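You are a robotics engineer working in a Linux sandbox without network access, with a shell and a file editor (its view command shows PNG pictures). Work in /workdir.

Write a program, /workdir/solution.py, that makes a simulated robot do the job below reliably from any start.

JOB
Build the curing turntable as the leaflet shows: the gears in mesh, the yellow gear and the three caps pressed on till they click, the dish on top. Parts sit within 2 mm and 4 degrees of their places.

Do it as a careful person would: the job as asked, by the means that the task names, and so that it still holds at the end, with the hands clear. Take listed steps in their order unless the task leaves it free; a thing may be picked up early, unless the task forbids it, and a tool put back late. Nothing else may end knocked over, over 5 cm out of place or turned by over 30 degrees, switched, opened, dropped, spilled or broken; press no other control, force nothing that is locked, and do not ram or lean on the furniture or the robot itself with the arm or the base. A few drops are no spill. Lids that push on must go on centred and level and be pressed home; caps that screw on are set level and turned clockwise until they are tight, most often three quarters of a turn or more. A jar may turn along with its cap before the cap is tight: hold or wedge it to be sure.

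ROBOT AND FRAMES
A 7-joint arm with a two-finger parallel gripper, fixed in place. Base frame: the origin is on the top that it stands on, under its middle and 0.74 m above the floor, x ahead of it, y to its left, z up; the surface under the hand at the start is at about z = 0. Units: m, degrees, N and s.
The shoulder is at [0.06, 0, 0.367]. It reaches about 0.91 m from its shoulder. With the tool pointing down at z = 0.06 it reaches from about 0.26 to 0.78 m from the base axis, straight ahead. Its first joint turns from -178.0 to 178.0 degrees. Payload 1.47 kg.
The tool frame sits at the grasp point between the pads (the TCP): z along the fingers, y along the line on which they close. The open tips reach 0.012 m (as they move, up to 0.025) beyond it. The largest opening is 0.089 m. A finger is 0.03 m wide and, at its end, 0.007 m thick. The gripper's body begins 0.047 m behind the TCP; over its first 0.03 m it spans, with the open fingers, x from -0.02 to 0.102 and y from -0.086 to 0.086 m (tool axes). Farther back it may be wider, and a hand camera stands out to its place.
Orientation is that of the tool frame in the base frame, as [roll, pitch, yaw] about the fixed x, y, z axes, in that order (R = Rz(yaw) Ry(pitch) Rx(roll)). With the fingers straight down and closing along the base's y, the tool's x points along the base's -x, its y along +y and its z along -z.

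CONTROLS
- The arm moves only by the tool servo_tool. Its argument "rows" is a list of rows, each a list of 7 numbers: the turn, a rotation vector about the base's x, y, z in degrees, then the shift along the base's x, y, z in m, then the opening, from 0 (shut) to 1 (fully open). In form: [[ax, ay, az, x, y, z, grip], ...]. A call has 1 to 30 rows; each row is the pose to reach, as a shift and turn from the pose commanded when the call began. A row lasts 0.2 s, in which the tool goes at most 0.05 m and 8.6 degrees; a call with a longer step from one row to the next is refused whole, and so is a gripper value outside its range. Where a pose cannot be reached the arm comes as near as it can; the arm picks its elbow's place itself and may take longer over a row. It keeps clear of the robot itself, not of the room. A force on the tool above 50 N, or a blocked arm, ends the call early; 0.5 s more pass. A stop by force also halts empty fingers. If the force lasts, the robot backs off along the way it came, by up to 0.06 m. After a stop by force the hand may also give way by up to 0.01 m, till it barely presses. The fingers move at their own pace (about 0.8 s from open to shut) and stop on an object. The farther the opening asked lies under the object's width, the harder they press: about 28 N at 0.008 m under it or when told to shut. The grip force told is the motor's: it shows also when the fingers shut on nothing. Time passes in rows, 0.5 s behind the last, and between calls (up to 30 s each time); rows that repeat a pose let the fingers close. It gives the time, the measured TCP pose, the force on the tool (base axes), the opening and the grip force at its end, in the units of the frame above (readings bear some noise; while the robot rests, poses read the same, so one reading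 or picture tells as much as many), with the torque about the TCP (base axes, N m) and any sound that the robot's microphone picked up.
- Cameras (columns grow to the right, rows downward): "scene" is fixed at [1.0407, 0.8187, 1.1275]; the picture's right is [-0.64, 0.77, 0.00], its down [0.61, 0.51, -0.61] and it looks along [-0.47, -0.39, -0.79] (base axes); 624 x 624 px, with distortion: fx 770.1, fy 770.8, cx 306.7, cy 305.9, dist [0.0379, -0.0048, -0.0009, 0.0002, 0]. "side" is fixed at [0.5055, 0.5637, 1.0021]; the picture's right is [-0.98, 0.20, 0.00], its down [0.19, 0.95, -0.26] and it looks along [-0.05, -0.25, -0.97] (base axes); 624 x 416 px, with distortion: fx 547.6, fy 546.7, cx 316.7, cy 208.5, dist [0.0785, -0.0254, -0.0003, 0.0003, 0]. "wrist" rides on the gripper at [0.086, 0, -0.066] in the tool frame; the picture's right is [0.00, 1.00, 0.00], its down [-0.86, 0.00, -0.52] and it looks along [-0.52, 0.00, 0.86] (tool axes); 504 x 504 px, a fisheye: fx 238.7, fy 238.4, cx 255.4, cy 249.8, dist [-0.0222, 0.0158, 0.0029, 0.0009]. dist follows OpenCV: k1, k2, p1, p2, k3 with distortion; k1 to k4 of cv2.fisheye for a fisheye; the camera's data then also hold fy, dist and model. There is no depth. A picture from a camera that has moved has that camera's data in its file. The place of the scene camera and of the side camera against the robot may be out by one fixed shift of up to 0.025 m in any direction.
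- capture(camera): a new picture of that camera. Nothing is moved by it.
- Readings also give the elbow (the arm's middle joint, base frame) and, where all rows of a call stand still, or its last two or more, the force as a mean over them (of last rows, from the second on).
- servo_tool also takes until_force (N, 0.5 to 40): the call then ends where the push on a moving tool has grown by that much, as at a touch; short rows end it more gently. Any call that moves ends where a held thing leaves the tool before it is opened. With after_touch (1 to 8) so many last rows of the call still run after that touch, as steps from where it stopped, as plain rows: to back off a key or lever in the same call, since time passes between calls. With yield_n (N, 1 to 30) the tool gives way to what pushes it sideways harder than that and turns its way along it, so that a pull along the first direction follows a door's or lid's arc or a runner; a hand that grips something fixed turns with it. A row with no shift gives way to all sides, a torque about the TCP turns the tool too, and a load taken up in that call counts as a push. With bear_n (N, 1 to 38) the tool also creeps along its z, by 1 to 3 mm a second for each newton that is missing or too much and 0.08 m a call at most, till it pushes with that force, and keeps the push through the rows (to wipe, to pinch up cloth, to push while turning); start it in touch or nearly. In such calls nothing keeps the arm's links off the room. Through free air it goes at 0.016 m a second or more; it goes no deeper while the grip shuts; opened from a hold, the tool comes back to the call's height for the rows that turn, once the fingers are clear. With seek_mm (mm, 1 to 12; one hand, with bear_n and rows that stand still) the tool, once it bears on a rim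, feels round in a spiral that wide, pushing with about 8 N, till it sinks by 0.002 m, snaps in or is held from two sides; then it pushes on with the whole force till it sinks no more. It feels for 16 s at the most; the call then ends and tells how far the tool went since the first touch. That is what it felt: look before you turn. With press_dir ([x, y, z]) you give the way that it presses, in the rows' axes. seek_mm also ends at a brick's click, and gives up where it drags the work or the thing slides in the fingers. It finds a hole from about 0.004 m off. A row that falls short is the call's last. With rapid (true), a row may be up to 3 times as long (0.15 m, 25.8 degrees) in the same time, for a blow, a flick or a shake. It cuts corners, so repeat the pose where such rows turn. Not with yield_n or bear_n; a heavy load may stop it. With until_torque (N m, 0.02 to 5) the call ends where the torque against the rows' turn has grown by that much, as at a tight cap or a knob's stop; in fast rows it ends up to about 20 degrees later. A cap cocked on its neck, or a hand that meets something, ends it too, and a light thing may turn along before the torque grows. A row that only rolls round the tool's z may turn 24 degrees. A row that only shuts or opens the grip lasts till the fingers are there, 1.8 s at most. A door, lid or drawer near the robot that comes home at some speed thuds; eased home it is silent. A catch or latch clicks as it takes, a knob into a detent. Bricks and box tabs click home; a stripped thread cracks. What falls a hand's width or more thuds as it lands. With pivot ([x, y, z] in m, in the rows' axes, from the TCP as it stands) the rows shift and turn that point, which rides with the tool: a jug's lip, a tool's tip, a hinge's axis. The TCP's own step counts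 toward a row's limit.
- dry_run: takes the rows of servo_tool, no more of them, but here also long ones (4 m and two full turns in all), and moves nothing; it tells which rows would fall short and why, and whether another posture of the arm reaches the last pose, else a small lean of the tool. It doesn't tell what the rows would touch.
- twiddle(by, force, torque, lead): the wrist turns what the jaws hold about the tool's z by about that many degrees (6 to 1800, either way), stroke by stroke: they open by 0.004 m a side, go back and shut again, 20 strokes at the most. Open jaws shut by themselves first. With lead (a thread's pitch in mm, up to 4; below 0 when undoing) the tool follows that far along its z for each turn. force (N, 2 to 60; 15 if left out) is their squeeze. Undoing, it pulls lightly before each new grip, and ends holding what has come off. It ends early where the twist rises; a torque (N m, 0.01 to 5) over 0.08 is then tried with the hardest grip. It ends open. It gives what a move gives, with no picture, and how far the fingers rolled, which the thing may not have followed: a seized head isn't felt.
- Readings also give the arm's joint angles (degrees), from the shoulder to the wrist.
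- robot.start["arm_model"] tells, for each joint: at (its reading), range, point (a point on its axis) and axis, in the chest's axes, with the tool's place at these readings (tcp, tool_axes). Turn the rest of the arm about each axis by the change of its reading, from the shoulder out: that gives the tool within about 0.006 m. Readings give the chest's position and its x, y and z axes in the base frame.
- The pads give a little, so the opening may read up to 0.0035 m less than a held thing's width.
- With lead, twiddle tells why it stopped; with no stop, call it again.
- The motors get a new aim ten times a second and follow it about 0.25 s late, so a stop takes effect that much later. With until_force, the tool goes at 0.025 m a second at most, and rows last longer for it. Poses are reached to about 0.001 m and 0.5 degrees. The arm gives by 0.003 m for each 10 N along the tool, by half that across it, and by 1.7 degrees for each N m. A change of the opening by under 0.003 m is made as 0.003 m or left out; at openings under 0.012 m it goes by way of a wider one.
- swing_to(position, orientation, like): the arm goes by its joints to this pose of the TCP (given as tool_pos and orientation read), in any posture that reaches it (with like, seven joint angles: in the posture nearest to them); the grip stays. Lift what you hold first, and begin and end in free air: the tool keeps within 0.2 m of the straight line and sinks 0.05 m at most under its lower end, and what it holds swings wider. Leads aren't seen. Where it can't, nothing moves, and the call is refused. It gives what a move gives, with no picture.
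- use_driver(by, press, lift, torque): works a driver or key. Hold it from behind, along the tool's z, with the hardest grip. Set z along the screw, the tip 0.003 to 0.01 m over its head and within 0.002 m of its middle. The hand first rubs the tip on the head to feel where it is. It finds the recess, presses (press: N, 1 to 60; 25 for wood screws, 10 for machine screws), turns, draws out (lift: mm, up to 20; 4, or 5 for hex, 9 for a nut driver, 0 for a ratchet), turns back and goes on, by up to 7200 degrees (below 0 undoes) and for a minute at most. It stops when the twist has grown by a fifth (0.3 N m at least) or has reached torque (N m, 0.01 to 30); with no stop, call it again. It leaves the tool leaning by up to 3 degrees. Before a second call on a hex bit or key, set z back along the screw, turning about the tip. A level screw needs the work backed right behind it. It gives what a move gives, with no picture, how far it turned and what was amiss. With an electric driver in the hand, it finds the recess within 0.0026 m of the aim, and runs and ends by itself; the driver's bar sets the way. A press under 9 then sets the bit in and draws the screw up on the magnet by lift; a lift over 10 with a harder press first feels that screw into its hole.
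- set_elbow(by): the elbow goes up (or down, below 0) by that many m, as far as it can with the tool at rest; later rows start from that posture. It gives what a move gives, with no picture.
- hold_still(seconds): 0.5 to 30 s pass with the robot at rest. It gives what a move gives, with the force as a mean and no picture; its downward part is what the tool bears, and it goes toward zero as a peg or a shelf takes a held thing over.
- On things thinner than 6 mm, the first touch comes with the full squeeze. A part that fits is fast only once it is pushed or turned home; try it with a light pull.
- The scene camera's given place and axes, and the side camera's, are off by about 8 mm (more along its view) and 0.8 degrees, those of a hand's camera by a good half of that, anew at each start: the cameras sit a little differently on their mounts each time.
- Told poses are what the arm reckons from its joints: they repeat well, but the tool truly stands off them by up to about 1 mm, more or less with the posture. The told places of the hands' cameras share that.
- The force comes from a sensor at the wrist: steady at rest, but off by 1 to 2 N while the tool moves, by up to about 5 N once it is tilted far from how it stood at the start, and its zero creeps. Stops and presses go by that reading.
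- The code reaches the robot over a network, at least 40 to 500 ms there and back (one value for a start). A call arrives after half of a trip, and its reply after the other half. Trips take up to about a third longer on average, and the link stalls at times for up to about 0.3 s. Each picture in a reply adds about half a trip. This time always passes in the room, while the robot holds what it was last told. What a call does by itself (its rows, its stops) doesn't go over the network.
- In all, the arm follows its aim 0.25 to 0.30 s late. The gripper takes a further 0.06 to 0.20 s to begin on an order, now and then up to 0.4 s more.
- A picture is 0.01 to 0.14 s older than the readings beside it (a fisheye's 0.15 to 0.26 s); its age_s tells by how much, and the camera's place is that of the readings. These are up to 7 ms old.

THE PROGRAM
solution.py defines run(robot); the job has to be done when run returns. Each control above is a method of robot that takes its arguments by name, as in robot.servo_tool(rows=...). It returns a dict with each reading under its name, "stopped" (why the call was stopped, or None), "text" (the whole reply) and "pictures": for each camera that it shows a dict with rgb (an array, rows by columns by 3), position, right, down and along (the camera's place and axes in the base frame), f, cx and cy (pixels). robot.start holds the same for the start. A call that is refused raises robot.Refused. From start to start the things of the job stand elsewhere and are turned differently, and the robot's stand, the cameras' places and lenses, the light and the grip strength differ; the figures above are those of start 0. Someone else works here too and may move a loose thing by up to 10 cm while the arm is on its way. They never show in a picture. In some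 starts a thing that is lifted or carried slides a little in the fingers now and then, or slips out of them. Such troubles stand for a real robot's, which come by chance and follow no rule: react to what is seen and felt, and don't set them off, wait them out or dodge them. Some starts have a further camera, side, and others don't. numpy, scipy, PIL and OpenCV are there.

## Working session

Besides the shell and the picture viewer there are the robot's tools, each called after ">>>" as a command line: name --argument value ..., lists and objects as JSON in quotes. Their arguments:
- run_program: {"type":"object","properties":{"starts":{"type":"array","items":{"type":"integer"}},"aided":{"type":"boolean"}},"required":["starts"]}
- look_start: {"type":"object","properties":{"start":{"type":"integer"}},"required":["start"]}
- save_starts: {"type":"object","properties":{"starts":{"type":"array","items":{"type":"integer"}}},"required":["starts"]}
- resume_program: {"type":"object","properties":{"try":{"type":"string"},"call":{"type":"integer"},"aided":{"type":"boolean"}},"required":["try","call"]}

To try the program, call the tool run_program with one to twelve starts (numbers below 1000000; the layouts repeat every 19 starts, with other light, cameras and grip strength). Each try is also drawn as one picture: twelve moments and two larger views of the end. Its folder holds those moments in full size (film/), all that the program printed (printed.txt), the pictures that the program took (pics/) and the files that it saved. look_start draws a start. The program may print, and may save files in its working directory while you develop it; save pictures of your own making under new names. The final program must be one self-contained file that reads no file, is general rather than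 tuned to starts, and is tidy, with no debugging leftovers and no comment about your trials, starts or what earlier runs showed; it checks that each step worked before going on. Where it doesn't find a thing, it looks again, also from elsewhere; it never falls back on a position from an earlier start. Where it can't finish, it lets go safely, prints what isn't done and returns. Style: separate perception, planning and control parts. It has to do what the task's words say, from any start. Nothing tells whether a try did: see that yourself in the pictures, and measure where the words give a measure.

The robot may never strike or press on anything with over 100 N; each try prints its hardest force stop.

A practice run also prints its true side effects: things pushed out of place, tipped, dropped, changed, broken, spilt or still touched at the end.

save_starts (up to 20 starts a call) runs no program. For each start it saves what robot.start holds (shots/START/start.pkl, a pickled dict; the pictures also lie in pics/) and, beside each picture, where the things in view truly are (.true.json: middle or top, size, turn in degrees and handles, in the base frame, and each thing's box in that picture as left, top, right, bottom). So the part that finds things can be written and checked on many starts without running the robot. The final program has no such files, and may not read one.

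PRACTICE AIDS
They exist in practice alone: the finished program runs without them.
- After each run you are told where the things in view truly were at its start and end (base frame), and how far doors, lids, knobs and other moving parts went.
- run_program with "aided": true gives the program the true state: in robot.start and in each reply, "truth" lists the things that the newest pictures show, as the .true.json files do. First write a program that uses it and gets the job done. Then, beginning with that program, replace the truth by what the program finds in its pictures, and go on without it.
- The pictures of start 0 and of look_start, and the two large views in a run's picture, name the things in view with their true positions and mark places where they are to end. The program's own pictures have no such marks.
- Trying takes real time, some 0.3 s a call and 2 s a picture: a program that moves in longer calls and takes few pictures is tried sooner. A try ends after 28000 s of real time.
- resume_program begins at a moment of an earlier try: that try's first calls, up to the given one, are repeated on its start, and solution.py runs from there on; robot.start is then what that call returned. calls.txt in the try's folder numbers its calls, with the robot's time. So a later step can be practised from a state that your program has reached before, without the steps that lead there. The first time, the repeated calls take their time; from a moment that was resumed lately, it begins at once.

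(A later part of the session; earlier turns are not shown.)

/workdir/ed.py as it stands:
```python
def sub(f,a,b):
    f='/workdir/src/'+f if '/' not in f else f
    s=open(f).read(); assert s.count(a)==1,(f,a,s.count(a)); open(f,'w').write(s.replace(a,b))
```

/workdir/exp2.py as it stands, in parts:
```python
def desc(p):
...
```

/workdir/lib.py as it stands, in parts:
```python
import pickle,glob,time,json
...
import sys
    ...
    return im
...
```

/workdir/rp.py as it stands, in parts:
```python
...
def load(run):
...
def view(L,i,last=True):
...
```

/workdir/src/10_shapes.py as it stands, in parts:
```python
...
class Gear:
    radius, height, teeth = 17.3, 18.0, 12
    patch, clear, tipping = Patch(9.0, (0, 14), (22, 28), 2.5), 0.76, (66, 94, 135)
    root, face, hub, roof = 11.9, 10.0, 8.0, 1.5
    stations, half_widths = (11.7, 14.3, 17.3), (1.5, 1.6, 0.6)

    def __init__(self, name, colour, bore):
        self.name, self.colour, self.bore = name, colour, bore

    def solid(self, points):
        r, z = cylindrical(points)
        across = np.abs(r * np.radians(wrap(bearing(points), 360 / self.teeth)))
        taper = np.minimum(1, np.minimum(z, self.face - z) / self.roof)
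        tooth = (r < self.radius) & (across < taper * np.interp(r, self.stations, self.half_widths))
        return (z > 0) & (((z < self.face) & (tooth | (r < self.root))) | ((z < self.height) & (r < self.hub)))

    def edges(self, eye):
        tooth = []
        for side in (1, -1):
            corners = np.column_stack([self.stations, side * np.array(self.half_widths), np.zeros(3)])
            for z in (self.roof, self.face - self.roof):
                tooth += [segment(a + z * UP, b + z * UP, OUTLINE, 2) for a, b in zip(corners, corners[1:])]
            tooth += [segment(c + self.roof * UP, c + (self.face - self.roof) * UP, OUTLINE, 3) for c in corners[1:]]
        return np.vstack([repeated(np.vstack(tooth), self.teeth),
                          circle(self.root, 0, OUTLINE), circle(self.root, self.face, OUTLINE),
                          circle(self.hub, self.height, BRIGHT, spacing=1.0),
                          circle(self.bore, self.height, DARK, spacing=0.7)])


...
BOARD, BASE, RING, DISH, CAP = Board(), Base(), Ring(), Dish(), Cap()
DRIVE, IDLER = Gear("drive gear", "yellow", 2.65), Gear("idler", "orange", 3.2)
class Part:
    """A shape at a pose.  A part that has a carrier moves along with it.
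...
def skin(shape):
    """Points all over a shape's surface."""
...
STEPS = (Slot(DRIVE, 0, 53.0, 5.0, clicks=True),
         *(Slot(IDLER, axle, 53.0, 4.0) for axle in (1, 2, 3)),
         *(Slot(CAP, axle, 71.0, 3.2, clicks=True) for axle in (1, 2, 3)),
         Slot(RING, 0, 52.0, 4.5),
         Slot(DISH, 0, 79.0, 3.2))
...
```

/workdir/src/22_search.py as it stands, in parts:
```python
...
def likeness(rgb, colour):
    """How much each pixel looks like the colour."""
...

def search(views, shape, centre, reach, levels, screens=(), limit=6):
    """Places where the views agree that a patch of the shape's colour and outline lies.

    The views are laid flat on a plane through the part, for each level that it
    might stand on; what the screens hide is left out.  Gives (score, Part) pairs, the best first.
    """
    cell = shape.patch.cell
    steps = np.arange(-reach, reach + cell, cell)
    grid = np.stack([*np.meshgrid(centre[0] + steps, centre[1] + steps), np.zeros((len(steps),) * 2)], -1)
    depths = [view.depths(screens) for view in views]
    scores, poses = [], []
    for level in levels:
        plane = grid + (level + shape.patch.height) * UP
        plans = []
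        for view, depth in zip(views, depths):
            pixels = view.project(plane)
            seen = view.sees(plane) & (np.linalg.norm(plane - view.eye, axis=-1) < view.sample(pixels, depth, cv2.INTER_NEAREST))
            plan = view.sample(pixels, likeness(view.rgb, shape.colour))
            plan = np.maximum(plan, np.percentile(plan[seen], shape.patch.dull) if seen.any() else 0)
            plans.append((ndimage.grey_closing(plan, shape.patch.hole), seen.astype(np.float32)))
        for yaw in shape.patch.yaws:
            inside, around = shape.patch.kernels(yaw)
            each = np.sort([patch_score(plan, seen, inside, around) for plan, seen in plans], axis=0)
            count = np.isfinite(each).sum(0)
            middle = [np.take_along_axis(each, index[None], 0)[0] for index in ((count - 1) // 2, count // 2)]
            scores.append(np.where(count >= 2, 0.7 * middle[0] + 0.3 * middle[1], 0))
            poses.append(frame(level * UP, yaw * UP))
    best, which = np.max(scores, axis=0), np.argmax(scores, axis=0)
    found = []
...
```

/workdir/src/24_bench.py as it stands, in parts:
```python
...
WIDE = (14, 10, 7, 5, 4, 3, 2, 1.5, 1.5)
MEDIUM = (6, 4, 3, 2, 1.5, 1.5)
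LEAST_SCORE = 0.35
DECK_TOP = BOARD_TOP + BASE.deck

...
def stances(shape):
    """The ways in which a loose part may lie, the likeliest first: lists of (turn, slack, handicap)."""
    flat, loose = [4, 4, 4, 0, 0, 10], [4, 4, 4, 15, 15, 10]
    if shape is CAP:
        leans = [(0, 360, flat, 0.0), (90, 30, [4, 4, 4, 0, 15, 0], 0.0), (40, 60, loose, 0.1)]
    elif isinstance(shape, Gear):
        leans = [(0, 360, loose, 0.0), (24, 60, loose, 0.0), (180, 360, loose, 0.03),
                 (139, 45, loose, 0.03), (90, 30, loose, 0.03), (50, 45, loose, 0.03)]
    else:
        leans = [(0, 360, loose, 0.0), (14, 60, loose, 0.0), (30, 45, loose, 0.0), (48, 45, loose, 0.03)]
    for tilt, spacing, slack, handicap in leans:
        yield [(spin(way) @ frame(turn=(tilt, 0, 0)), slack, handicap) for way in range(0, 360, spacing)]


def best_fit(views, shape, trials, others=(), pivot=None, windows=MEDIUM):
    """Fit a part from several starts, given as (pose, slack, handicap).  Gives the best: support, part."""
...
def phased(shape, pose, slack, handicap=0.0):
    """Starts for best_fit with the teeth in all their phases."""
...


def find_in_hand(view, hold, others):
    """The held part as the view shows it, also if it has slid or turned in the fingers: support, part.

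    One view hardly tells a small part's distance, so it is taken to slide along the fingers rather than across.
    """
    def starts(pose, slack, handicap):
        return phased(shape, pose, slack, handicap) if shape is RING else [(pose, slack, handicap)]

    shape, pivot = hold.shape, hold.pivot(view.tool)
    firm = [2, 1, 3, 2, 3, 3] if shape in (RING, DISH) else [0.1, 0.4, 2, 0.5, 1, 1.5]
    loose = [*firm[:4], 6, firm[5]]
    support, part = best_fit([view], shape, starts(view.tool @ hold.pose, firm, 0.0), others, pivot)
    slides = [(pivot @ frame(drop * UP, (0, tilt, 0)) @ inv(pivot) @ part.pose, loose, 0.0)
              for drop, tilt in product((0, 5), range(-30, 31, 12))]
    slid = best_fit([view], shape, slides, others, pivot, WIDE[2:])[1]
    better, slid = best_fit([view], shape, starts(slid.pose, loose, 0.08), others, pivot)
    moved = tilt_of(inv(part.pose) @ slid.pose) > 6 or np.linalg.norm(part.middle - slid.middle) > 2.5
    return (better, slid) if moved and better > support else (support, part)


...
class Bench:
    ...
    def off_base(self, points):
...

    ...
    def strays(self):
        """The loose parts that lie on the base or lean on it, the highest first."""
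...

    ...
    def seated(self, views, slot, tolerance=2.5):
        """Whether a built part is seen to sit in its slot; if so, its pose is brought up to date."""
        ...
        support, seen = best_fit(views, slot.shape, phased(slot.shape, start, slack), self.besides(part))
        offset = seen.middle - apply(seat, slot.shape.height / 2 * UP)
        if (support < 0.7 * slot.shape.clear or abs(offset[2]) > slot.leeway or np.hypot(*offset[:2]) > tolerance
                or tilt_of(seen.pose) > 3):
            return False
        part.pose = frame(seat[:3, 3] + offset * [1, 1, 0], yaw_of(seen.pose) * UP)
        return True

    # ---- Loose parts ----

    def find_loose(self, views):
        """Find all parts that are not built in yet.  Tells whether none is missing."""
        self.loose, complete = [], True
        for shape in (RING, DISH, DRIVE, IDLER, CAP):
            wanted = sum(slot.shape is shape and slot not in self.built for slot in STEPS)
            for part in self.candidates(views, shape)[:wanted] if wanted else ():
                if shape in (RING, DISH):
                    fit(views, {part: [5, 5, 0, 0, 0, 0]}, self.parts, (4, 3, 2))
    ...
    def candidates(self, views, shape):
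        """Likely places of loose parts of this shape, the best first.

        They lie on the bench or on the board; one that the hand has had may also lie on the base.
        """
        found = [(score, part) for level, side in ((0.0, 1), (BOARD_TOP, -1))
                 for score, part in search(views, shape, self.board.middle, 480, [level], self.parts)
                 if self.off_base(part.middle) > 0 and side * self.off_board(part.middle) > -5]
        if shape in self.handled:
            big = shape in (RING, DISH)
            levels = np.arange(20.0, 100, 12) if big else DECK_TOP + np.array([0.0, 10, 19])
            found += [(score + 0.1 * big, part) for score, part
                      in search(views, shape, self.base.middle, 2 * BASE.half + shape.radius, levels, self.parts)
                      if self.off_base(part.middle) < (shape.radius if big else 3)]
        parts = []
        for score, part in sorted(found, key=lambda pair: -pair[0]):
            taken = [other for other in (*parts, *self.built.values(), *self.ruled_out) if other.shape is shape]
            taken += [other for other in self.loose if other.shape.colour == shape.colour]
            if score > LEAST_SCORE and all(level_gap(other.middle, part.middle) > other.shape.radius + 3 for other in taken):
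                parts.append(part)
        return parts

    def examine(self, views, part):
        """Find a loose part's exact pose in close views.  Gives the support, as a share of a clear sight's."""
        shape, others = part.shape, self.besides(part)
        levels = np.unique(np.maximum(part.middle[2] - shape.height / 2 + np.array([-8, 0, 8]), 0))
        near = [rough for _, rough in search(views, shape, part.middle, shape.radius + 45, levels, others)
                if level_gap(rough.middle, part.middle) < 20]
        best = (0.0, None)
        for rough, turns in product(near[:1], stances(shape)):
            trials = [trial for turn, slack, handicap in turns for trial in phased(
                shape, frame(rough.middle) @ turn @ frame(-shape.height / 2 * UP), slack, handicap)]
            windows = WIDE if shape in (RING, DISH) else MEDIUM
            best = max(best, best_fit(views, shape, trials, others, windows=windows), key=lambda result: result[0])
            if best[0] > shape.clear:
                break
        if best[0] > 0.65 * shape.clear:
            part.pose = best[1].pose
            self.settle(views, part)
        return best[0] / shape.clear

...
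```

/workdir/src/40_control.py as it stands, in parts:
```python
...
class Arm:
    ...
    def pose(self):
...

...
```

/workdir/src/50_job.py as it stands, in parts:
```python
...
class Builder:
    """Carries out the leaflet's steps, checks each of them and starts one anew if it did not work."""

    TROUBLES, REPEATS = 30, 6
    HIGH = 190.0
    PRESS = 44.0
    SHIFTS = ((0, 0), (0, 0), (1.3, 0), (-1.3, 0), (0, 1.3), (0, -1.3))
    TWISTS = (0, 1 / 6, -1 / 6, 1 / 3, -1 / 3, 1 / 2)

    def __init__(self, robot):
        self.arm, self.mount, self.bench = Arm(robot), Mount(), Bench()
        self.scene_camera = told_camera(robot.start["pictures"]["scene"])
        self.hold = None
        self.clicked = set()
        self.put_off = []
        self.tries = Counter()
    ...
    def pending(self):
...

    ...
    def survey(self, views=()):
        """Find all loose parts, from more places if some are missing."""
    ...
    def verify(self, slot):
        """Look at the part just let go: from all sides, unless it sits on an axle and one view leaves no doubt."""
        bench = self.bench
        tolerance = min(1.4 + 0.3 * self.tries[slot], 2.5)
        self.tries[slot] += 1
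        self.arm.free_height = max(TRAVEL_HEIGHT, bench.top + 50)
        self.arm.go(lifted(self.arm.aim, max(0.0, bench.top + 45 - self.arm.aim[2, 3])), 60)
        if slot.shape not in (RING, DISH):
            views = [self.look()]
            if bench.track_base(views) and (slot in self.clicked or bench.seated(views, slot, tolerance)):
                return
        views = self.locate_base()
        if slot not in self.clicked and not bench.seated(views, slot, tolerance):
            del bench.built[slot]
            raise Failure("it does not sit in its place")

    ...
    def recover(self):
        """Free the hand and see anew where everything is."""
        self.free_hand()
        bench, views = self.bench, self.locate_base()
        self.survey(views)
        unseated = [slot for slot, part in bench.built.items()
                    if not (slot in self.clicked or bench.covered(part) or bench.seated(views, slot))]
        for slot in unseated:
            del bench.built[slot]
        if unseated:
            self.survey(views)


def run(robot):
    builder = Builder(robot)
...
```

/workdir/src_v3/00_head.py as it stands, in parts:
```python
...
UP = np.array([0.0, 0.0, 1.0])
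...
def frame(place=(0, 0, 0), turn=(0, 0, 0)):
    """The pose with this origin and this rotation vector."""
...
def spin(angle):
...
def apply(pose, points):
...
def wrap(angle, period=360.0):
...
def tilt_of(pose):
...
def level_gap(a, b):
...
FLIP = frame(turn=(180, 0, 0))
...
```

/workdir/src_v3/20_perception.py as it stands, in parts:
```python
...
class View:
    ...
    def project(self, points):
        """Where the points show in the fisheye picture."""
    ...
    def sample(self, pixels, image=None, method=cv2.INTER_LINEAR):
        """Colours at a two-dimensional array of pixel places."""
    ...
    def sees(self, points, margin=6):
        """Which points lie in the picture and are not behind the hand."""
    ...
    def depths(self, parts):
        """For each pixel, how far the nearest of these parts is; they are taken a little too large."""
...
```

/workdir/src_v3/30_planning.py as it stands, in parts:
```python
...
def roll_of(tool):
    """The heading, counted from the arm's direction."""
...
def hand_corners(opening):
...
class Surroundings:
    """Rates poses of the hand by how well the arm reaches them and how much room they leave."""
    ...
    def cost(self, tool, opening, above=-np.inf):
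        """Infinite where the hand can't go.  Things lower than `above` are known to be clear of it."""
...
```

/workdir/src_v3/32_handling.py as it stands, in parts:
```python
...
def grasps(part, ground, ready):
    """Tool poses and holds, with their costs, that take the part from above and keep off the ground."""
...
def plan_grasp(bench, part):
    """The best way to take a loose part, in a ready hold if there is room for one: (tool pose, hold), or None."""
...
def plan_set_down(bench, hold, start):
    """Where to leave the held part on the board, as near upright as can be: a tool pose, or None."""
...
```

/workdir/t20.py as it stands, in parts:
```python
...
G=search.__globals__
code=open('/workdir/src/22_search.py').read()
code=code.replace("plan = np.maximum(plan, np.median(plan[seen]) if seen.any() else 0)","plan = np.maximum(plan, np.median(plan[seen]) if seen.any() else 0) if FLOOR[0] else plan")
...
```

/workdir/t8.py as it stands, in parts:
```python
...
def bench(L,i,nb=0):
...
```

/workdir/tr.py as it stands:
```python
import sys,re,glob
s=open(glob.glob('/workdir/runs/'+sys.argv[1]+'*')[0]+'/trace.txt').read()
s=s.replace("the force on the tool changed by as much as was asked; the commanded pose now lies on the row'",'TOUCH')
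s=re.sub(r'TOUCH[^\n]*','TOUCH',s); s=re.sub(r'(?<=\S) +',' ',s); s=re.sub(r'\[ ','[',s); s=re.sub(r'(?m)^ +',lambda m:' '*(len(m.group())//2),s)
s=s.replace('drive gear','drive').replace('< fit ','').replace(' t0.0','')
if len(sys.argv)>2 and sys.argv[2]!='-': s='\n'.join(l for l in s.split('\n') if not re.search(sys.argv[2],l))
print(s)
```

>>> run_program --starts '[16,2,6,10]' --aided true

```text
start 16: the program ran to its end; ended at 939 s after 580 calls; force stops 0; side effects: none; picture: runs/016_start16/film.png
truly, at the start (base frame, m): turntable base middle [0.287, -0.3, 0.047], turned 179.0 degrees; orange idler gear middle [0.358, -0.207, 0.017], turned 91.0 degrees; orange idler gear middle [0.302, -0.015, 0.009], turned 121.0 degrees; orange idler gear middle [0.421, -0.022, 0.009], turned -149.0 degrees; blue ring gear middle [0.231, -0.494, 0.025], turned 91.0 degrees; white drip dish middle [0.227, -0.144, 0.02], turned 91.0 degrees; yellow drive gear middle [0.415, -0.379, 0.014], turned 158.0 degrees; white axle cap middle [0.356, -0.477, 0.014], turned 91.0 degrees; white axle cap middle [0.356, -0.523, 0.014], turned 91.0 degrees; white axle cap middle [0.323, -0.653, 0.006], turned 123.0 degrees; turntable leaflet middle [0.016, -0.486, 0.133], turned 90.0 degrees; turntable kit board middle [0.269, -0.318, 0.004], turned 91.0 degrees
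truly, at the end (base frame, m): turntable base middle [0.288, -0.3, 0.047], turned 179.0 degrees; orange idler gear middle [0.287, -0.33, 0.07], turned -60.0 degrees; orange idler gear middle [0.314, -0.286, 0.07], turned 60.0 degrees; orange idler gear middle [0.262, -0.285, 0.07], turned -90.0 degrees; blue ring gear middle [0.288, -0.3, 0.077], turned 104.0 degrees; white drip dish middle [0.288, -0.3, 0.099], turned 68.0 degrees; yellow drive gear middle [0.288, -0.3, 0.07], turned -107.0 degrees; white axle cap middle [0.287, -0.33, 0.084], turned 101.0 degrees; white axle cap middle [0.314, -0.286, 0.084], turned 105.0 degrees; white axle cap middle [0.262, -0.285, 0.084], turned 94.0 degrees; turntable kit board middle [0.27, -0.318, 0.004], turned 91.0 degrees; turntable leaflet middle [0.016, -0.486, 0.133], turned 90.0 degrees
INJECT idler 0.14 [ -22. -269.   14.]
idler: it slipped out of the fingers
cap: it has been moved
INJECT cap 0.54 [-69.  65.  61.]
cap: it slipped out of the fingers
INJECT dish 0.31 [  38. -131.   53.]
dish: it slipped out of the fingers
The turntable is built.
pictures 123 calls 580 cpu 115 elbow 75

start 2: the program ran to its end; ended at 4657 s after 2058 calls; force stops 0; side effects: none; picture: runs/016_start2/film.png
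truly, at the start (base frame, m): turntable base middle [0.224, -0.435, 0.047], turned -75.0 degrees; orange idler gear middle [0.383, -0.289, 0.017], turned 24.0 degrees; orange idler gear middle [0.405, -0.086, 0.009], turned -114.0 degrees; orange idler gear middle [0.395, -0.192, 0.017], turned 8.0 degrees; blue ring gear middle [0.23, -0.585, 0.025], turned 90.0 degrees; white drip dish middle [0.23, -0.235, 0.02], turned 90.0 degrees; yellow drive gear middle [0.392, -0.395, 0.017], turned 145.0 degrees; white axle cap middle [0.331, -0.424, 0.014], turned 67.0 degrees; white axle cap middle [0.384, -0.477, 0.014], turned 109.0 degrees; white axle cap middle [0.355, -0.662, 0.014], turned 90.0 degrees; turntable kit board middle [0.27, -0.41, 0.004], turned 90.0 degrees
truly, at the end (base frame, m): turntable base middle [0.224, -0.435, 0.047], turned -75.0 degrees; orange idler gear middle [0.253, -0.428, 0.07], turned 113.0 degrees; orange idler gear middle [0.203, -0.414, 0.07], turned -68.0 degrees; orange idler gear middle [0.337, -0.309, 0.017], turned 126.0 degrees; blue ring gear middle [0.23, -0.585, 0.025], turned 90.0 degrees; white drip dish middle [0.23, -0.235, 0.02], turned 90.0 degrees; yellow drive gear middle [0.224, -0.435, 0.07], turned 143.0 degrees; white axle cap middle [0.331, -0.424, 0.014], turned 67.0 degrees; white axle cap middle [0.384, -0.477, 0.014], turned 109.0 degrees; white axle cap middle [0.355, -0.662, 0.014], turned 90.0 degrees; turntable kit board middle [0.27, -0.41, 0.004], turned 90.0 degrees; turntable leaflet middle [0.013, -0.537, 0.133], turned 89.0 degrees
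INJECT drive gear 0.79 [-13.  44.  91.]
drive gear: it slipped out of the fingers
INJECT idler 0.78 [-59.  35.  64.]
idler: it slipped out of the fingers
idler: it could not be set upright
idler: it could not be set upright
idler: it could not be set upright
idler: it is not where it was seen
idler: it was not found
idler: it could not be set upright
idler: it could not be set upright
idler: it could not be set upright
idler: it could not be set upright
idler: it has been moved
idler: it could not be set upright
idler: it could not be set upright
idler: it could not be set upright
idler: it could not be set upright
idler: it could not be set upright
idler: it could not be set upright
Stopped (it could not be set upright).  Not done: idler, cap, cap, cap, ring, dish.
pictures 432 calls 2058 cpu 1173 elbow 120

start 6: the program ran to its end; ended at 1356 s after 781 calls; force stops 0; side effects: none; picture: runs/016_start6/film.png
truly, at the start (base frame, m): turntable base middle [0.413, 0.304, 0.047], turned 6.0 degrees; orange idler gear middle [0.31, 0.363, 0.017], turned 178.0 degrees; orange idler gear middle [0.214, 0.404, 0.017], turned 42.0 degrees; orange idler gear middle [0.147, 0.404, 0.017], turned 176.0 degrees; blue ring gear middle [0.59, 0.223, 0.025], turned 178.0 degrees; white drip dish middle [0.24, 0.235, 0.02], turned 178.0 degrees; yellow drive gear middle [0.488, 0.408, 0.015], turned 25.0 degrees; white axle cap middle [0.579, 0.348, 0.014], turned 178.0 degrees; white axle cap middle [0.625, 0.347, 0.014], turned 178.0 degrees; white axle cap middle [0.748, 0.399, 0.006], turned -46.0 degrees
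truly, at the end (base frame, m): turntable base middle [0.413, 0.305, 0.047], turned 6.0 degrees; orange idler gear middle [0.41, 0.334, 0.07], turned 99.0 degrees; orange idler gear middle [0.389, 0.287, 0.07], turned 67.0 degrees; orange idler gear middle [0.441, 0.292, 0.07], turned -176.0 degrees; blue ring gear middle [0.413, 0.304, 0.077], turned 171.0 degrees; white drip dish middle [0.341, 0.292, 0.062], turned 150.0 degrees; yellow drive gear middle [0.413, 0.305, 0.07], turned 140.0 degrees; white axle cap middle [0.41, 0.335, 0.084], turned -174.0 degrees; white axle cap middle [0.389, 0.287, 0.084], turned -171.0 degrees; white axle cap middle [0.441, 0.292, 0.084], turned -40.0 degrees; turntable kit board middle [0.417, 0.269, 0.004], turned 178.0 degrees
INJECT idler 1.0 [-0. 30. 91.]
idler: it slipped out of the fingers
INJECT cap 0.59 [71. 34. 61.]
cap: it slipped out of the fingers
INJECT dish 0.83 [-42. -17. 110.]
dish: it slipped out of the fingers
dish: it was not found
dish: it was not found
dish: it was not found
dish: it was not found
dish: it was not found
dish: it was not found
Stopped (it was not found).  Not done: dish.
pictures 189 calls 781 cpu 203 elbow 38

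start 10: the program ran to its end; ended at 1534 s after 818 calls; force stops 0; side effects: none; picture: runs/016_start10/film.png
truly, at the start (base frame, m): turntable base middle [0.374, -0.028, 0.047], turned 148.0 degrees; orange idler gear middle [0.405, 0.178, 0.015], turned -72.0 degrees; orange idler gear middle [0.215, 0.289, 0.009], turned -90.0 degrees; orange idler gear middle [0.254, 0.34, 0.009], turned -116.0 degrees; blue ring gear middle [0.47, -0.145, 0.025], turned 135.0 degrees; white drip dish middle [0.223, 0.102, 0.02], turned 135.0 degrees; yellow drive gear middle [0.485, 0.095, 0.016], turned 90.0 degrees; white axle cap middle [0.416, 0.064, 0.014], turned 109.0 degrees; white axle cap middle [0.581, -0.079, 0.014], turned 135.0 degrees; white axle cap middle [0.692, -0.206, 0.006], turned 44.0 degrees; turntable kit board middle [0.375, 0.007, 0.004], turned 135.0 degrees
truly, at the end (base frame, m): turntable base middle [0.375, -0.028, 0.047], turned 148.0 degrees; orange idler gear middle [0.361, -0.001, 0.07], turned -151.0 degrees; orange idler gear middle [0.405, -0.029, 0.07], turned 60.0 degrees; blue ring gear middle [0.375, -0.027, 0.077], turned -177.0 degrees; white drip dish middle [0.376, -0.027, 0.099], turned 97.0 degrees; yellow drive gear middle [0.375, -0.028, 0.07], turned -49.0 degrees; white axle cap middle [0.359, -0.053, 0.084], turned 89.0 degrees; white axle cap middle [0.405, -0.029, 0.084], turned 147.0 degrees; white axle cap middle [0.361, -0.001, 0.084], turned 35.0 degrees; turntable kit board middle [0.375, 0.007, 0.004], turned 135.0 degrees; turntable leaflet middle [0.298, -0.282, 0.133], turned 133.0 degrees
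INJECT drive gear 1.0 [-0.  0. 90.]
drive gear: it slipped out of the fingers
drive gear: the fingers met something beside it
drive gear: the fingers met something beside it
drive gear: the fingers met something beside it
drive gear: the fingers met something beside it
drive gear: it stops short of its seat
idler: it has been moved
INJECT idler 0.6 [ 93. -87.  27.]
idler: it slipped out of the fingers
INJECT cap 0.63 [-92. -35.  59.]
cap: it slipped out of the fingers
INJECT dish 0.95 [ 11.  -1. 109.]
dish: it slipped out of the fingers
The turntable is built.
pictures 188 calls 818 cpu 203 elbow 67
```

```bash
cd /workdir; python tr.py 016_start2 '^ *#|^ *v?\(|best_fit|track_base|candidates|locate_base' | sed -n '/INJECT idler/,$p' | cut -c1-190 | head -64; python - <<'E'
import pickle,numpy as np
L=pickle.load(open('/workdir/runs/016_start2/log.pkl','rb'))
last=None;n=0
for i,l in enumerate(L):
    t=[(np.round(np.array(x['centre'])*1000).astype(int).tolist(),x['tilt']) for x in l['truth'] or [] if 'idler' in x['name'] and not (abs(x['centre'][2]-0.07)<0.002 and x['tilt']==0)]
    if t!=last and i>40 and n<24: print(i,t); n+=1
    last=t
E
```

```text
   INJECT idler 0.7783699781272588 [241.91 -369.59 71.61]
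   ! hover Failure('it slipped out of the fingers')
  ! insert Failure('it slipped out of the fingers')
 ! install Failure('it slipped out of the fingers')
> recover 
 > free_hand 
 > survey (v38, v39, v40)
 < seated True
> install idler@2
 > fetch idler
  > take idler[232.4 -333.6 17. ] y0.0
   > inspect idler[232.4 -333.6 17. ] y0.0
    < examine 0.90
   < plan_grasp ([227.1 -327.7 40.3] h-66 l29, hold[2.5 0. 16.08] ax[-0.5 -0. 0.87] NOT READY)
  > set_down 
   < plan_set_down [343. -327.1 42.6] h-69 l18
   > carry [343. -327.1 42.6] h-69 l18
   < lower 2.19
   > release 
  < set_down idler[340.5 -318.8 17. ] y0.0
  > take idler[340.5 -318.8 17. ] y0.0
   > inspect idler[340.5 -318.8 17. ] y0.0
    < examine 0.99
   < plan_grasp ([331.7 -303.6 41.2] h-54 l19, hold[1.71 -0. 15.72] ax[-0.34 -0. 0.94] NOT READY)
  > set_down 
   < plan_set_down [344.4 -330.1 41.8] h-69 l28
   > carry [344.4 -330.1 41.8] h-69 l28
   < lower 1.57
   > release 
  < set_down idler[340. -318.9 17. ] y0.0
  > take idler[340. -318.9 17. ] y0.0
   > inspect idler[340. -318.9 17. ] y0.0
    < examine 1.01
   < plan_grasp ([329.7 -302.2 40. ] h-55 l29, hold[2.5 -0. 16.08] ax[-0.5 -0. 0.87] NOT READY)
  > set_down 
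   < plan_set_down [343.5 -327.4 43.1] h-69 l18
   > carry [343.5 -327.4 43.1] h-69 l18
   < lower 1.92
   > release 
  < set_down idler[340.2 -318.6 17. ] y0.0
  > take idler[340.2 -318.6 17. ] y0.0
   > inspect idler[340.2 -318.6 17. ] y0.0
    < examine 1.00
   < plan_grasp ([331.7 -303.2 41.2] h-54 l19, hold[1.71 -0. 15.72] ax[-0.34 -0. 0.94] NOT READY)
  > set_down 
   < plan_set_down [344.2 -329.9 41.3] h-69 l28
   > carry [344.2 -329.9 41.3] h-69 l28
   < lower 1.46
   > release 
  < set_down idler[340.2 -318.2 17. ] y0.0
  > take idler[340.2 -318.2 17. ] y0.0
   > inspect idler[340.2 -318.2 17. ] y0.0
    < examine 1.02
   < plan_grasp ([331.9 -303.5 41.4] h-54 l19, hold[1.71 0. 15.72] ax[-0.34 -0. 0.94] NOT READY)
  > set_down 
   < plan_set_down [344.5 -330.5 41.6] h-69 l28
   > carry [344.5 -330.5 41.6] h-69 l28
   < lower 1.35
   > release 
  < set_down idler[340. -318.7 17. ] y0.0
  ! fetch Failure('it could not be set upright')
 ! install Failure('it could not be set upright')
> recover 
 > free_hand 
49 [([405, -86, 9], 0), ([337, -308, 17], 180)]
53 [([405, -86, 9], 0), ([337, -309, 17], 180)]
57 [([405, -86, 9], 0), ([336, -308, 17], 180)]
60 [([405, -86, 9], 0), ([337, -307, 17], 180)]
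61 [([405, -86, 9], 0), ([337, -308, 17], 180)]
64 [([405, -86, 9], 0), ([337, -308, 18], 180)]
65 [([405, -86, 9], 0), ([337, -309, 17], 180)]
76 [([203, -414, 109], 0), ([337, -309, 17], 180)]
77 [([337, -309, 17], 180)]
82 [([336, -308, 17], 180)]
85 [([336, -309, 17], 180)]
90 [([336, -308, 17], 180)]
93 [([335, -309, 17], 180)]
94 [([337, -309, 17], 180)]
98 [([336, -308, 17], 180)]
109 [([337, -310, 17], 180)]
112 [([336, -310, 17], 179)]
113 [([336, -309, 17], 180)]
116 [([337, -308, 17], 180)]
117 [([337, -309, 17], 180)]
120 [([336, -309, 17], 180)]
121 [([337, -309, 17], 180)]
124 [([336, -310, 17], 179)]
125 [([337, -309, 17], 180)]
```

```bash
cd /workdir; python tr.py 016_start10 '^ *v?\(|best_fit|track_base|candidates|locate_base' | sed -n '/INJECT drive/,/install idler/p' | grep -v "^ *#.* w[0-9.]*$" | cut -c1-170 | head -90; python - <<'E'
import pickle,numpy as np
L=pickle.load(open('/workdir/runs/016_start10/log.pkl','rb'))
last=None;n=0
for i,l in enumerate(L[:90]):
    t=[(np.round(np.array(x['centre'])*1000).astype(int).tolist(),x['tilt']) for x in l['truth'] or [] if 'drive' in x['name']]
    if t!=last and t: print(i,t); n+=1
    last=t or last
E
```

```text
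   INJECT drive 1.0 [374.57 -29.03 98.18]
   ! hover Failure('it slipped out of the fingers')
  ! insert Failure('it slipped out of the fingers')
 ! install Failure('it slipped out of the fingers')
> recover 
 > free_hand 
 > survey (v19, v20, v21)
> install drive@0
 > fetch drive
  > take drive[374.5 -29.4 69. ] y0.0
   > inspect drive[374.5 -29.4 69. ] y0.0
    < examine 1.10
   < plan_grasp ([374.4 -29.6 96. ] h19 l0, hold[0. 0. 35.99] ax[0. -0. -1.] )
   #106 205.7 [373.1 -29.5 102. ] F [0.2 -0.3 0. ] T [0.01, -0.02, 0.01] w28.1 stopped in row 9: the force on the tool changed by as much as was asked; the commanded pose
   ! take Failure('the fingers met something beside it')
  ! fetch Failure('the fingers met something beside it')
 ! install Failure('the fingers met something beside it')
> recover 
 > free_hand 
 > survey (v29, v30, v31)
> install drive@0
 > fetch drive
  > take drive[374.6 -29.3 69. ] y0.0
   > inspect drive[374.6 -29.3 69. ] y0.0
    < examine 1.01
   < plan_grasp ([374.8 -29. 99. ] h18 l1, hold[-0. 0. 35.99] ax[0. -0. -1.] )
   #142 274.8 [376. -28.4 101.3] F [-0.4 0.2 -0.2] T [-0.03, -0.07, 0.01] w28.4 stopped in row 10: the force on the tool changed by as much as was asked; the commanded po
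   ! take Failure('the fingers met something beside it')
  ! fetch Failure('the fingers met something beside it')
 ! install Failure('the fingers met something beside it')
> recover 
 > free_hand 
 > survey (v39, v40, v41)
> install drive@0
 > fetch drive
  > take drive[374.3 -29.3 69. ] y0.0
   > inspect drive[374.3 -29.3 69. ] y0.0
    < examine 1.10
   < plan_grasp ([374.7 -29.1 99. ] h18 l0, hold[0. 0. 35.99] ax[0. -0. -1.] )
   #178 342.8 [375. -29. 101.5] F [-0.2 0.2 0.1] T [0.01, -0.02, 0.01] w28.4 stopped in row 10: the force on the tool changed by as much as was asked; the commanded pose 
   ! take Failure('the fingers met something beside it')
  ! fetch Failure('the fingers met something beside it')
 ! install Failure('the fingers met something beside it')
> recover 
 > free_hand 
 > survey (v49, v50, v51)
> install drive@0
 > fetch drive
  > take drive[374.5 -29.3 69. ] y0.0
   > inspect drive[374.5 -29.3 69. ] y0.0
    < examine 1.12
   < plan_grasp ([374.4 -29.1 96. ] h18 l0, hold[0. -0. 35.99] ax[-0. -0. -1.] )
   #214 411.1 [373.6 -31. 96.8] F [0.1 -0.7 0.5] T [-0.02, -0.07, 0.0] w28.1 stopped in row 10: the force on the tool changed by as much as was asked; the commanded pose 
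   ! take Failure('the fingers met something beside it')
  ! fetch Failure('the fingers met something beside it')
 ! install Failure('the fingers met something beside it')
> recover 
 > free_hand 
 > survey (v59, v60, v61)
> install drive@0
 > fetch drive
  > take drive[374.3 -26.8 69. ] y0.0
   > inspect drive[374.3 -26.8 69. ] y0.0
    < examine 1.10
   < plan_grasp ([374.4 -29.6 96. ] h18 l0, hold[0. -0. 35.99] ax[0. -0. -1.] )
 > insert drive@0
  > hover drive@0
   < plan_fitting [375.5 -28.7 98.2] h19 l0
   > carry [375.5 -28.7 98.2] h19 l0
   > measure_hold 
    < find_in_hand (0.54, drive[374.4 -29.4 108.6] y5.7 t0.2)
   < measure_hold (v70, drive[374.4 -29.4 108.6] y5.7 t0.2)
   < plan_fitting [375.3 -29.1 98.3] h19 l0
  < hover [375.3 -29.1 98.3] h19 l0
   #257 491.4 [375.6 -28.7 111.3] F [-0.3 0.4 0.5] T [-0.08, -0.06, 0.01] w15.5 stopped in row 22: the force on the tool changed by as much as was asked; the commanded po
  < lower 13.05
  > hover drive@0
   < plan_fitting [375.3 -29.1 98.3] h19 l0
   > carry [375.3 -29.1 98.3] h19 l0
   > measure_hold 
    < find_in_hand (0.47, drive[375.2 -29.2 106.8] y4.0 t6.6)
   < measure_hold (v71, drive[375.2 -29.2 106.8] y4.0 t6.6)
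   < plan_fitting [378. -28. 98.7] h19 l7
  < hover [378. -28. 98.7] h19 l7
   #265 506.7 [378.4 -28. 110.6] F [-0.6 0.5 0.5] T [-0.08, -0.08, 0.03] w15.5 stopped in row 22: the force on the tool changed by as much as was asked; the commanded pos
  < lower 11.85
  > hover drive@0
   < plan_fitting [378. -28. 98.7] h19 l7
   > carry [378. -28. 98.7] h19 l7
   > measure_hold 
0 [([485, 95, 16], 27)]
14 [([486, 97, 15], 23)]
15 [([533, -24, 17], 0)]
19 [([374, -28, 71], 0)]
70 [([376, -27, 111], 0)]
71 [([376, -27, 109], 0)]
72 [([377, -27, 110], 7)]
73 [([376, -27, 110], 7)]
74 [([377, -27, 109], 1)]
75 [([376, -27, 109], 1)]
76 [([522, -39, 17], 0)]
86 [([521, -39, 17], 0)]
87 [([375, -28, 109], 0)]
88 [([374, -28, 71], 0)]
89 [([374, -28, 70], 0)]
```

```bash
cd /workdir; python - <<'E'
import pickle,numpy as np
L=pickle.load(open('/workdir/runs/016_start6/log.pkl','rb'))
last=None
for i,l in enumerate(L):
    t=[(np.round(np.array(x['centre'])*1000).astype(int).tolist(),x['tilt']) for x in l['truth'] or [] if 'dish' in x['name']]
    if t!=last and t and i>80: print(i,t)
    last=t or last
E
python tr.py 016_start6 '^ *#|best_fit' | sed -n '/INJECT dish/,$p' | cut -c1-200 | head -22; python rp.py 016_start6 99f 100f 101f
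```

```text
87 [([241, 236, 20], 0)]
98 [([241, 234, 20], 0)]
99 [([341, 292, 62], 67)]
   INJECT dish 0.831774163725405 [372.87 284.62 117.56]
   ! hover Failure('it slipped out of the fingers')
  ! insert Failure('it slipped out of the fingers')
 ! install Failure('it slipped out of the fingers')
> recover 
 > free_hand 
 > locate_base 
   (v99, v100, v101) base[412.5 305.8 46.5] y5.9 0.72
  < track_base (v99, v100, v101) base[412.5 305.8 46.5] y5.9 True
 < locate_base (v99, v100, v101)
 > survey (v99, v100, v101)
  (v99, v100, v101, v102, v103, v104, v105) board[417. 270.7 4. ] y178.1 0.84
  < candidates ()
  (v99, v100, v101, v102, v103, v104, v105, v106, v107, v108, v109) board[416.9 270.9 4. ] y178.1 0.86
  < candidates ()
  (v99, v100, v101, v102, v103, v104, v105, v106, v107, v108, v109, v110, v111, v112, v113) board[417. 270.9 4. ] y178.1 0.85
  < candidates ()
 < seated True
> install dish@0
 > fetch dish
  ! fetch Failure('it was not found')
 ! install Failure('it was not found')
```

View /workdir/m1.png

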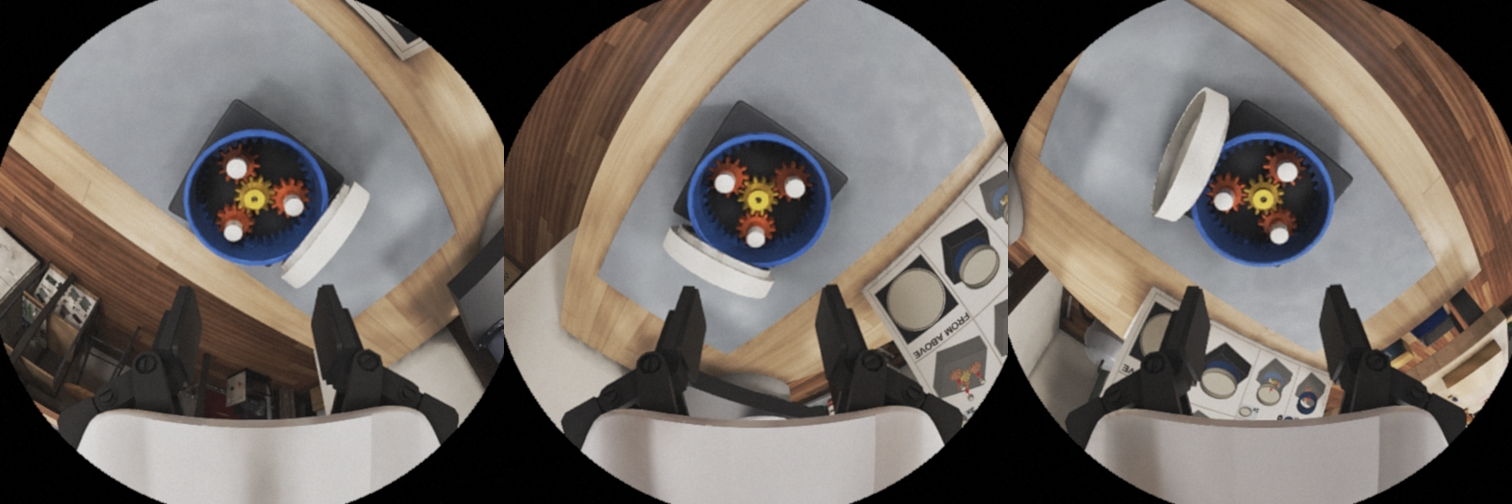

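```bash
cd /workdir; cat t11.py; cat > t23.py <<'E'
from t8 import *
L=load('016_start2'); B,_=bench(L,50)
p=[q for q in B.loose if q.shape is IDLER and tilt_of(q.pose)>150]
print([desc(q) for q in B.loose]); p=p[0] if p else None
p=Part(IDLER,frame((340,-318,26))@FLIP)
B.loose=[q for q in B.loose if level_gap(q.middle,p.middle)>20]+[p]
S=Surroundings(B,p); seen=set(); rows=[]
for c,(tool,hold) in grasps(p,8.0,False):
    key=(hold.width,hold.opening,*hold.pose[:3,3].round(1),*hold.pose[:3,2].round(2))
    if key in seen or np.isinf(S.cost(tool,hold.opening)): continue
    seen.add(key)
    level=np.degrees(np.arctan2(-hold.pose[0,2],-hold.pose[2,2]))
    pts,cs=apply(hold.pose,skin(IDLER)),hand_corners(hold.opening); o=[]
    for lean in range(-64,65,4):
        t=frame(turn=(0,lean,0))@FLIP
        o.append((abs(wrap(lean-level)),max(0,(pts@t[2,:3]).min()+1.5-(cs@t[2,:3]).min()),lean))
    rows.append([min(x for x in o if x[1]<=d) if any(x[1]<=d for x in o) else (999,0,0) for d in (1,5,15,30)]+[key,180-tilt_of(tool)])
for k in range(4):
    for r in sorted(rows,key=lambda r:r[k])[:3]: print(k,np.round(r[k],1),np.round(r[4],2),round(r[5]))
E
python t23.py
```

```text
from t8 import *
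for r in sys.argv[1:]:
    L=load(r); B,_=bench(L,11); cap=B.loose.pop(); c=cap.middle
    for name,sh,pose in (('lying cap',CAP,frame(c+[0,0,1.5],(90,0,0))@frame(-5.5*UP)),('inv cap',CAP,frame(c,(180,0,0))@frame(-5.5*UP)),('inv idler',IDLER,frame(c+[0,0,3.5],(180,0,0))@frame(-9*UP)),('inv idler41',IDLER,frame(c+[0,0,6],(139,0,0))@frame(-9*UP))):
        p=Part(sh,pose); B.loose.append(p); t0=time.time(); g=plan_grasp(B,p); t1=time.time(); B.loose.remove(p)
        if not g: print(name,'NONE',t1-t0); continue
        tool,hold=g; goal=plan_set_down(B,hold,tool); t2=time.time()
        print(name,tool[:3,3],round(roll_of(tool)),round(180-tilt_of(tool)),hold.pose[:3,3],'->',goal is not None and (goal[:3,3],round(roll_of(goal)),round(180-tilt_of(goal)),'part tilt',round(tilt_of(goal@hold.pose)),np.round(posture(goal)[0])[5]),np.diff([t0,t1,t2]))
['ring [ 229.89 -586.28   24.5 ] yaw 0.0 tilt 0.0', 'dish [ 229.7  -235.64   19.5 ] yaw 0.0 tilt 0.0', 'idler [404.85 -91.11   9.  ] yaw 0.0 tilt 0.0', 'cap [ 329.85 -426.11   13.5 ] yaw 0.0 tilt 0.0', 'cap [ 384.85 -478.61   13.5 ] yaw 0.0 tilt 0.0', 'cap [ 354.85 -663.61   13.5 ] yaw 0.0 tilt 0.0', 'idler [ 340.51 -318.79   17.  ] yaw 0.0 tilt 0.0']
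0 [ 86.   0. -64.] [34.   46.   -2.5   0.   16.1   0.5  -0.    0.87] 30
0 [ 86.   0. -64.] [34.   46.   -2.5   0.   17.1   0.5  -0.    0.87] 30
0 [ 86.   0. -64.] [34.   39.   -2.5   0.   17.1   0.5  -0.    0.87] 30
1 [ 76.    2.6 -64. ] [34.   46.    0.8   0.   17.6   0.64 -0.    0.77] 40
1 [ 76.    2.9 -64. ] [34.   39.    0.8   0.   17.6   0.64 -0.    0.77] 40
1 [ 86.   0. -64.] [34.   46.   -2.5   0.   16.1   0.5  -0.    0.87] 30
2 [ 76.    2.6 -64. ] [34.   46.    0.8   0.   17.6   0.64 -0.    0.77] 40
2 [ 76.    2.9 -64. ] [34.   39.    0.8   0.   17.6   0.64 -0.    0.77] 40
2 [ 76.    6.2 -64. ] [34.   46.    4.8   0.   17.6   0.64 -0.    0.77] 40
3 [ 76.    2.6 -64. ] [34.   46.    0.8   0.   17.6   0.64 -0.    0.77] 40
3 [ 76.    2.9 -64. ] [34.   39.    0.8   0.   17.6   0.64 -0.    0.77] 40
3 [ 76.    6.2 -64. ] [34.   46.    4.8   0.   17.6   0.64 -0.    0.77] 40
```

```bash
cd /workdir; python - <<'E'
from ed import sub
sub('10_shapes.py','0.76, (66, 94, 135)','0.76, (66, 88)')
sub('22_search.py','''        for view, depth in zip(views, depths):
            pixels = view.project(plane)
            seen = view.sees(plane) & (np.linalg.norm(plane - view.eye, axis=-1) < view.sample(pixels, depth, cv2.INTER_NEAREST))
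            plan = view.sample(pixels, likeness(view.rgb, shape.colour))
            plan = np.maximum(plan, np.percentile(plan[seen], shape.patch.dull) if seen.any() else 0)
            plans.append((ndimage.grey_closing(plan, shape.patch.hole), seen.astype(np.float32)))
''','''        for view, depth in zip(views, depths):
            plan, seen = colouring(view, depth, shape, plane)
            plans.append((ndimage.grey_closing(plan, shape.patch.hole), seen.astype(np.float32)))
''')
sub('22_search.py','''def search(views, shape, centre''','''def colouring(view, depths, shape, points):
    """How much a two-dimensional array of points stands out in the shape's colour, and which of them the view shows."""
    pixels = view.project(points)
    seen = view.sees(points) & (np.linalg.norm(points - view.eye, axis=-1) < view.sample(pixels, depths, cv2.INTER_NEAREST))
    values = view.sample(pixels, likeness(view.rgb, shape.colour))
    return np.maximum(values - (np.percentile(values[seen], shape.patch.dull) if seen.any() else 0), 0), seen


def search(views, shape, centre''')
s=open('src/22_search.py').read()
s+='''

def search_space(views, shape, centre, reach, screens):
    """Poses, at any height and tilt, at which a large part fills the space that the views show in its colour."""
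    cell = 5.0
    pad = int(np.hypot(shape.radius, shape.height / 2) / cell) + 1
    size = np.array([2 * int(reach / cell) + 1] * 2 + [24])
    corner = np.r_[centre[:2] - cell * (size[:2] // 2), 0]
    grid = corner + cell * (np.moveaxis(np.indices(size + 2 * pad), 0, -1) - pad)
    sheet = grid.reshape(len(grid), -1, 3)
    each = np.sort([np.where(seen, np.minimum(values, 0.5), np.inf) for values, seen
                    in (colouring(view, view.depths(screens), shape, sheet) for view in views)], axis=0)
    count = np.isfinite(each).sum(0)
    space = np.where(count >= 2, np.take_along_axis(each, count[None] // 4, 0)[0], 0).reshape(grid.shape[:3])
    space[grid[..., 2] < 0] = -1
    points = skin(shape)[np.random.default_rng(0).choice(len(skin(shape)), 200)]
    found = []
    for tilt in range(0, 90, 12):
        for way in np.linspace(0, 360, int(30 * np.sin(np.radians(tilt))) + 1, endpoint=False):
            pose = spin(way) @ frame(turn=(tilt, 0, 0)) @ frame(-shape.height / 2 * UP)
            scores = sum(space[tuple(map(slice, first, first + size))]
                         for first in np.round(apply(pose, points) / cell).astype(int) + pad)
            index = np.unravel_index(scores.argmax(), size)
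            found.append((scores.max(), frame(corner + cell * np.array(index)) @ pose))
    return [pose for _, pose in sorted(found, key=lambda pair: -pair[0])[:6]]
'''
open('src/22_search.py','w').write(s)
sub('24_bench.py','''    flat, loose = [4, 4, 4, 0, 0, 10], [4, 4, 4, 15, 15, 10]
    if shape is CAP:
        leans = [(0, 360, flat, 0.0), (90, 30, [4, 4, 4, 0, 15, 0], 0.0), (40, 60, loose, 0.1)]
    elif isinstance(shape, Gear):
        leans = [(0, 360, loose, 0.0), (24, 60, loose, 0.0), (180, 360, loose, 0.03),
                 (139, 45, loose, 0.03), (90, 30, loose, 0.03), (50, 45, loose, 0.03)]
    else:
        leans = [(0, 360, loose, 0.0), (14, 60, loose, 0.0), (30, 45, loose, 0.0), (48, 45, loose, 0.03)]
''','''    if shape is CAP:
        leans = [(0, 360, [4, 4, 4, 0, 0, 10], 0.0), (90, 30, [4, 4, 4, 0, 15, 0], 0.0), (40, 60, LOOSE, 0.1)]
    elif isinstance(shape, Gear):
        leans = [(0, 360, LOOSE, 0.0), (24, 60, LOOSE, 0.0), (180, 360, LOOSE, 0.03),
                 (90, 30, LOOSE, 0.03), (139, 45, LOOSE, 0.03), (50, 45, LOOSE, 0.03)]
    else:
        leans = [(0, 360, LOOSE, 0.0)]
''')
sub('24_bench.py','''LEAST_SCORE = 0.35
''','''LOOSE = (4, 4, 4, 15, 15, 10)
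LEAST_SCORE = 0.35
''')
sub('24_bench.py','''def find_in_hand(''','''def fit_anyhow(views, shape, centre, reach, others):
    """Find a large part near a place, however it lies or leans: support, part."""
    trials = [(pose, LOOSE, 0.0) for pose in search_space(views, shape, centre, reach, others)]
    part = best_fit(views, shape, trials, others, windows=WIDE)[1]
    return best_fit(views, shape, phased(shape, part.pose, LOOSE), others)


def find_in_hand(''')
sub('24_bench.py','''        They lie on the bench or on the board; one that the hand has had may also lie on the base.
        """
''','''        They lie on the bench or on the board; one that the hand has had may also lie on the base or lean on it.
        """
        if shape in self.handled and shape in (RING, DISH):
            support, part = fit_anyhow(views, shape, self.base.middle, BASE.radius + shape.radius, self.parts)
            if support > 0.65 * shape.clear:
                return [part]
''')
sub('24_bench.py','''        if shape in self.handled:
            big = shape in (RING, DISH)
            levels = np.arange(20.0, 100, 12) if big else DECK_TOP + np.array([0.0, 10, 19])
            found += [(score + 0.1 * big, part) for score, part
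                      in search(views, shape, self.base.middle, 2 * BASE.half + shape.radius, levels, self.parts)
                      if self.off_base(part.middle) < (shape.radius if big else 3)]
''','''        if shape in self.handled:
            levels = DECK_TOP + np.array([0.0, 10, 19])
            found += [(score, part) for score, part in search(views, shape, self.base.middle, 130, levels, self.parts)
                      if self.off_base(part.middle) < 3]
''')
sub('24_bench.py','''        if best[0] > 0.65 * shape.clear:
            part.pose''','''        if best[0] < shape.clear and shape in (RING, DISH):
            best = max(best, fit_anyhow(views, shape, part.middle, 25, others), key=lambda result: result[0])
        if best[0] > 0.65 * shape.clear:
            part.pose''')
sub('24_bench.py','''    # ---- Loose parts ----
''','''    def adopt(self, views, shape, tolerance):
        """Count a loose part of this shape as built in if it has fallen into a slot of its own."""
        for slot, part in product(STEPS, self.strays()):
            seat = slot.pose(self.base)
            if slot.shape is part.shape is shape and slot not in self.built and level_gap(part.middle, seat[:3, 3]) < 6:
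                self.loose.remove(part)
                self.built[slot] = Part(shape, seat, self.base)
                if not self.seated(views, slot, tolerance):
                    del self.built[slot]
                    self.loose.append(part)

    # ---- Loose parts ----
''')
sub('50_job.py','''        if unseated:
            self.survey(views)
''','''        if unseated:
            self.survey(views)
        for slot in self.pending[:1]:
            bench.adopt(views, slot.shape, self.TOLERANCE)
''')
sub('50_job.py','''    PRESS = 44.0
''','''    PRESS = 44.0
    TOLERANCE = 1.4
''')
sub('50_job.py','min(1.4 + 0.3 * self.tries[slot], 2.5)','min(self.TOLERANCE + 0.3 * self.tries[slot], 2.5)')
E
grep -n "INJECT\|recover\|survey (" runs/016_start10/trace.txt | tail -4 | cut -c1-120; grep -n "INJECT\|survey (" runs/016_start16/trace.txt | tail -2| cut -c1-120
cat > t24.py <<'E'
from t8 import *
def truth(L,i,n): return [(np.round(np.array(x['centre'])*1000).tolist(),x['tilt']) for x in L[i]['truth'] or [] if n in x['name']]
for a in sys.argv[1:]:
    r,i=a.split(':'); i=int(i); L=load(r); B,_=bench(L,i+3); B.loose=[]; V=[view(L,k) for k in range(i,i+7)]
    t0=time.time(); s,p=fit_anyhow(V,DISH,B.base.middle,BASE.radius+DISH.radius,B.parts)
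    print(r,round(s/DISH.clear,2),desc(p),truth(L,i+1,'dish'),round(time.time()-t0,1))
    t0=time.time(); s2,p2=fit_anyhow(V[:3],DISH,p.middle,25,B.parts); print('   close',round(s2/DISH.clear,2),desc(p2),round(time.time()-t0,1))
    if s>0.4:
        B.loose=[p]; t0=time.time(); g=plan_grasp(B,p); t1=time.time(); B.loose=[]
        if not g: print('NONE'); continue
        tool,hold=g; goal=plan_set_down(B,hold,tool); t2=time.time()
        print('   ',hold.ready,tool[:3,3],round(roll_of(tool)),round(180-tilt_of(tool)),hold.pose[:3,3],'->',goal is not None and (goal[:3,3],round(roll_of(goal)),round(180-tilt_of(goal)),'part tilt',round(tilt_of(goal@hold.pose))),np.diff([t0,t1,t2]))
E
python t24.py 016_start6:99 015_start13:66
```

```text
729:      INJECT cap 0.6259121805125183 [470.79 -49.2   66.58]
733:> recover 
939:      INJECT dish 0.9462073197355363 [366.72 -23.23 117.48]
943:> recover 
494:      INJECT cap 0.54215218261956 [ 355.73 -366.09   69.01]
703:      INJECT dish 0.31081593843688227 [ 252.74 -167.87   60.77]
016_start6 1.11 dish [340.67 293.55  63.05] yaw -80.0 tilt 67.2 [([341.0, 292.0, 62.0], 67)] 7.9
   close 1.13 dish [340.65 293.04  63.26] yaw -78.9 tilt 67.1 1.8
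NONE
015_start13 0.71 dish [ 236.36 -149.09   22.27] yaw -146.7 tilt 92.9 [([233.0, -143.0, 20.0], 0)] 7.2
   close 1.28 dish [ 232.06 -142.36   17.54] yaw -166.2 tilt 0.2 1.9
NONE
```

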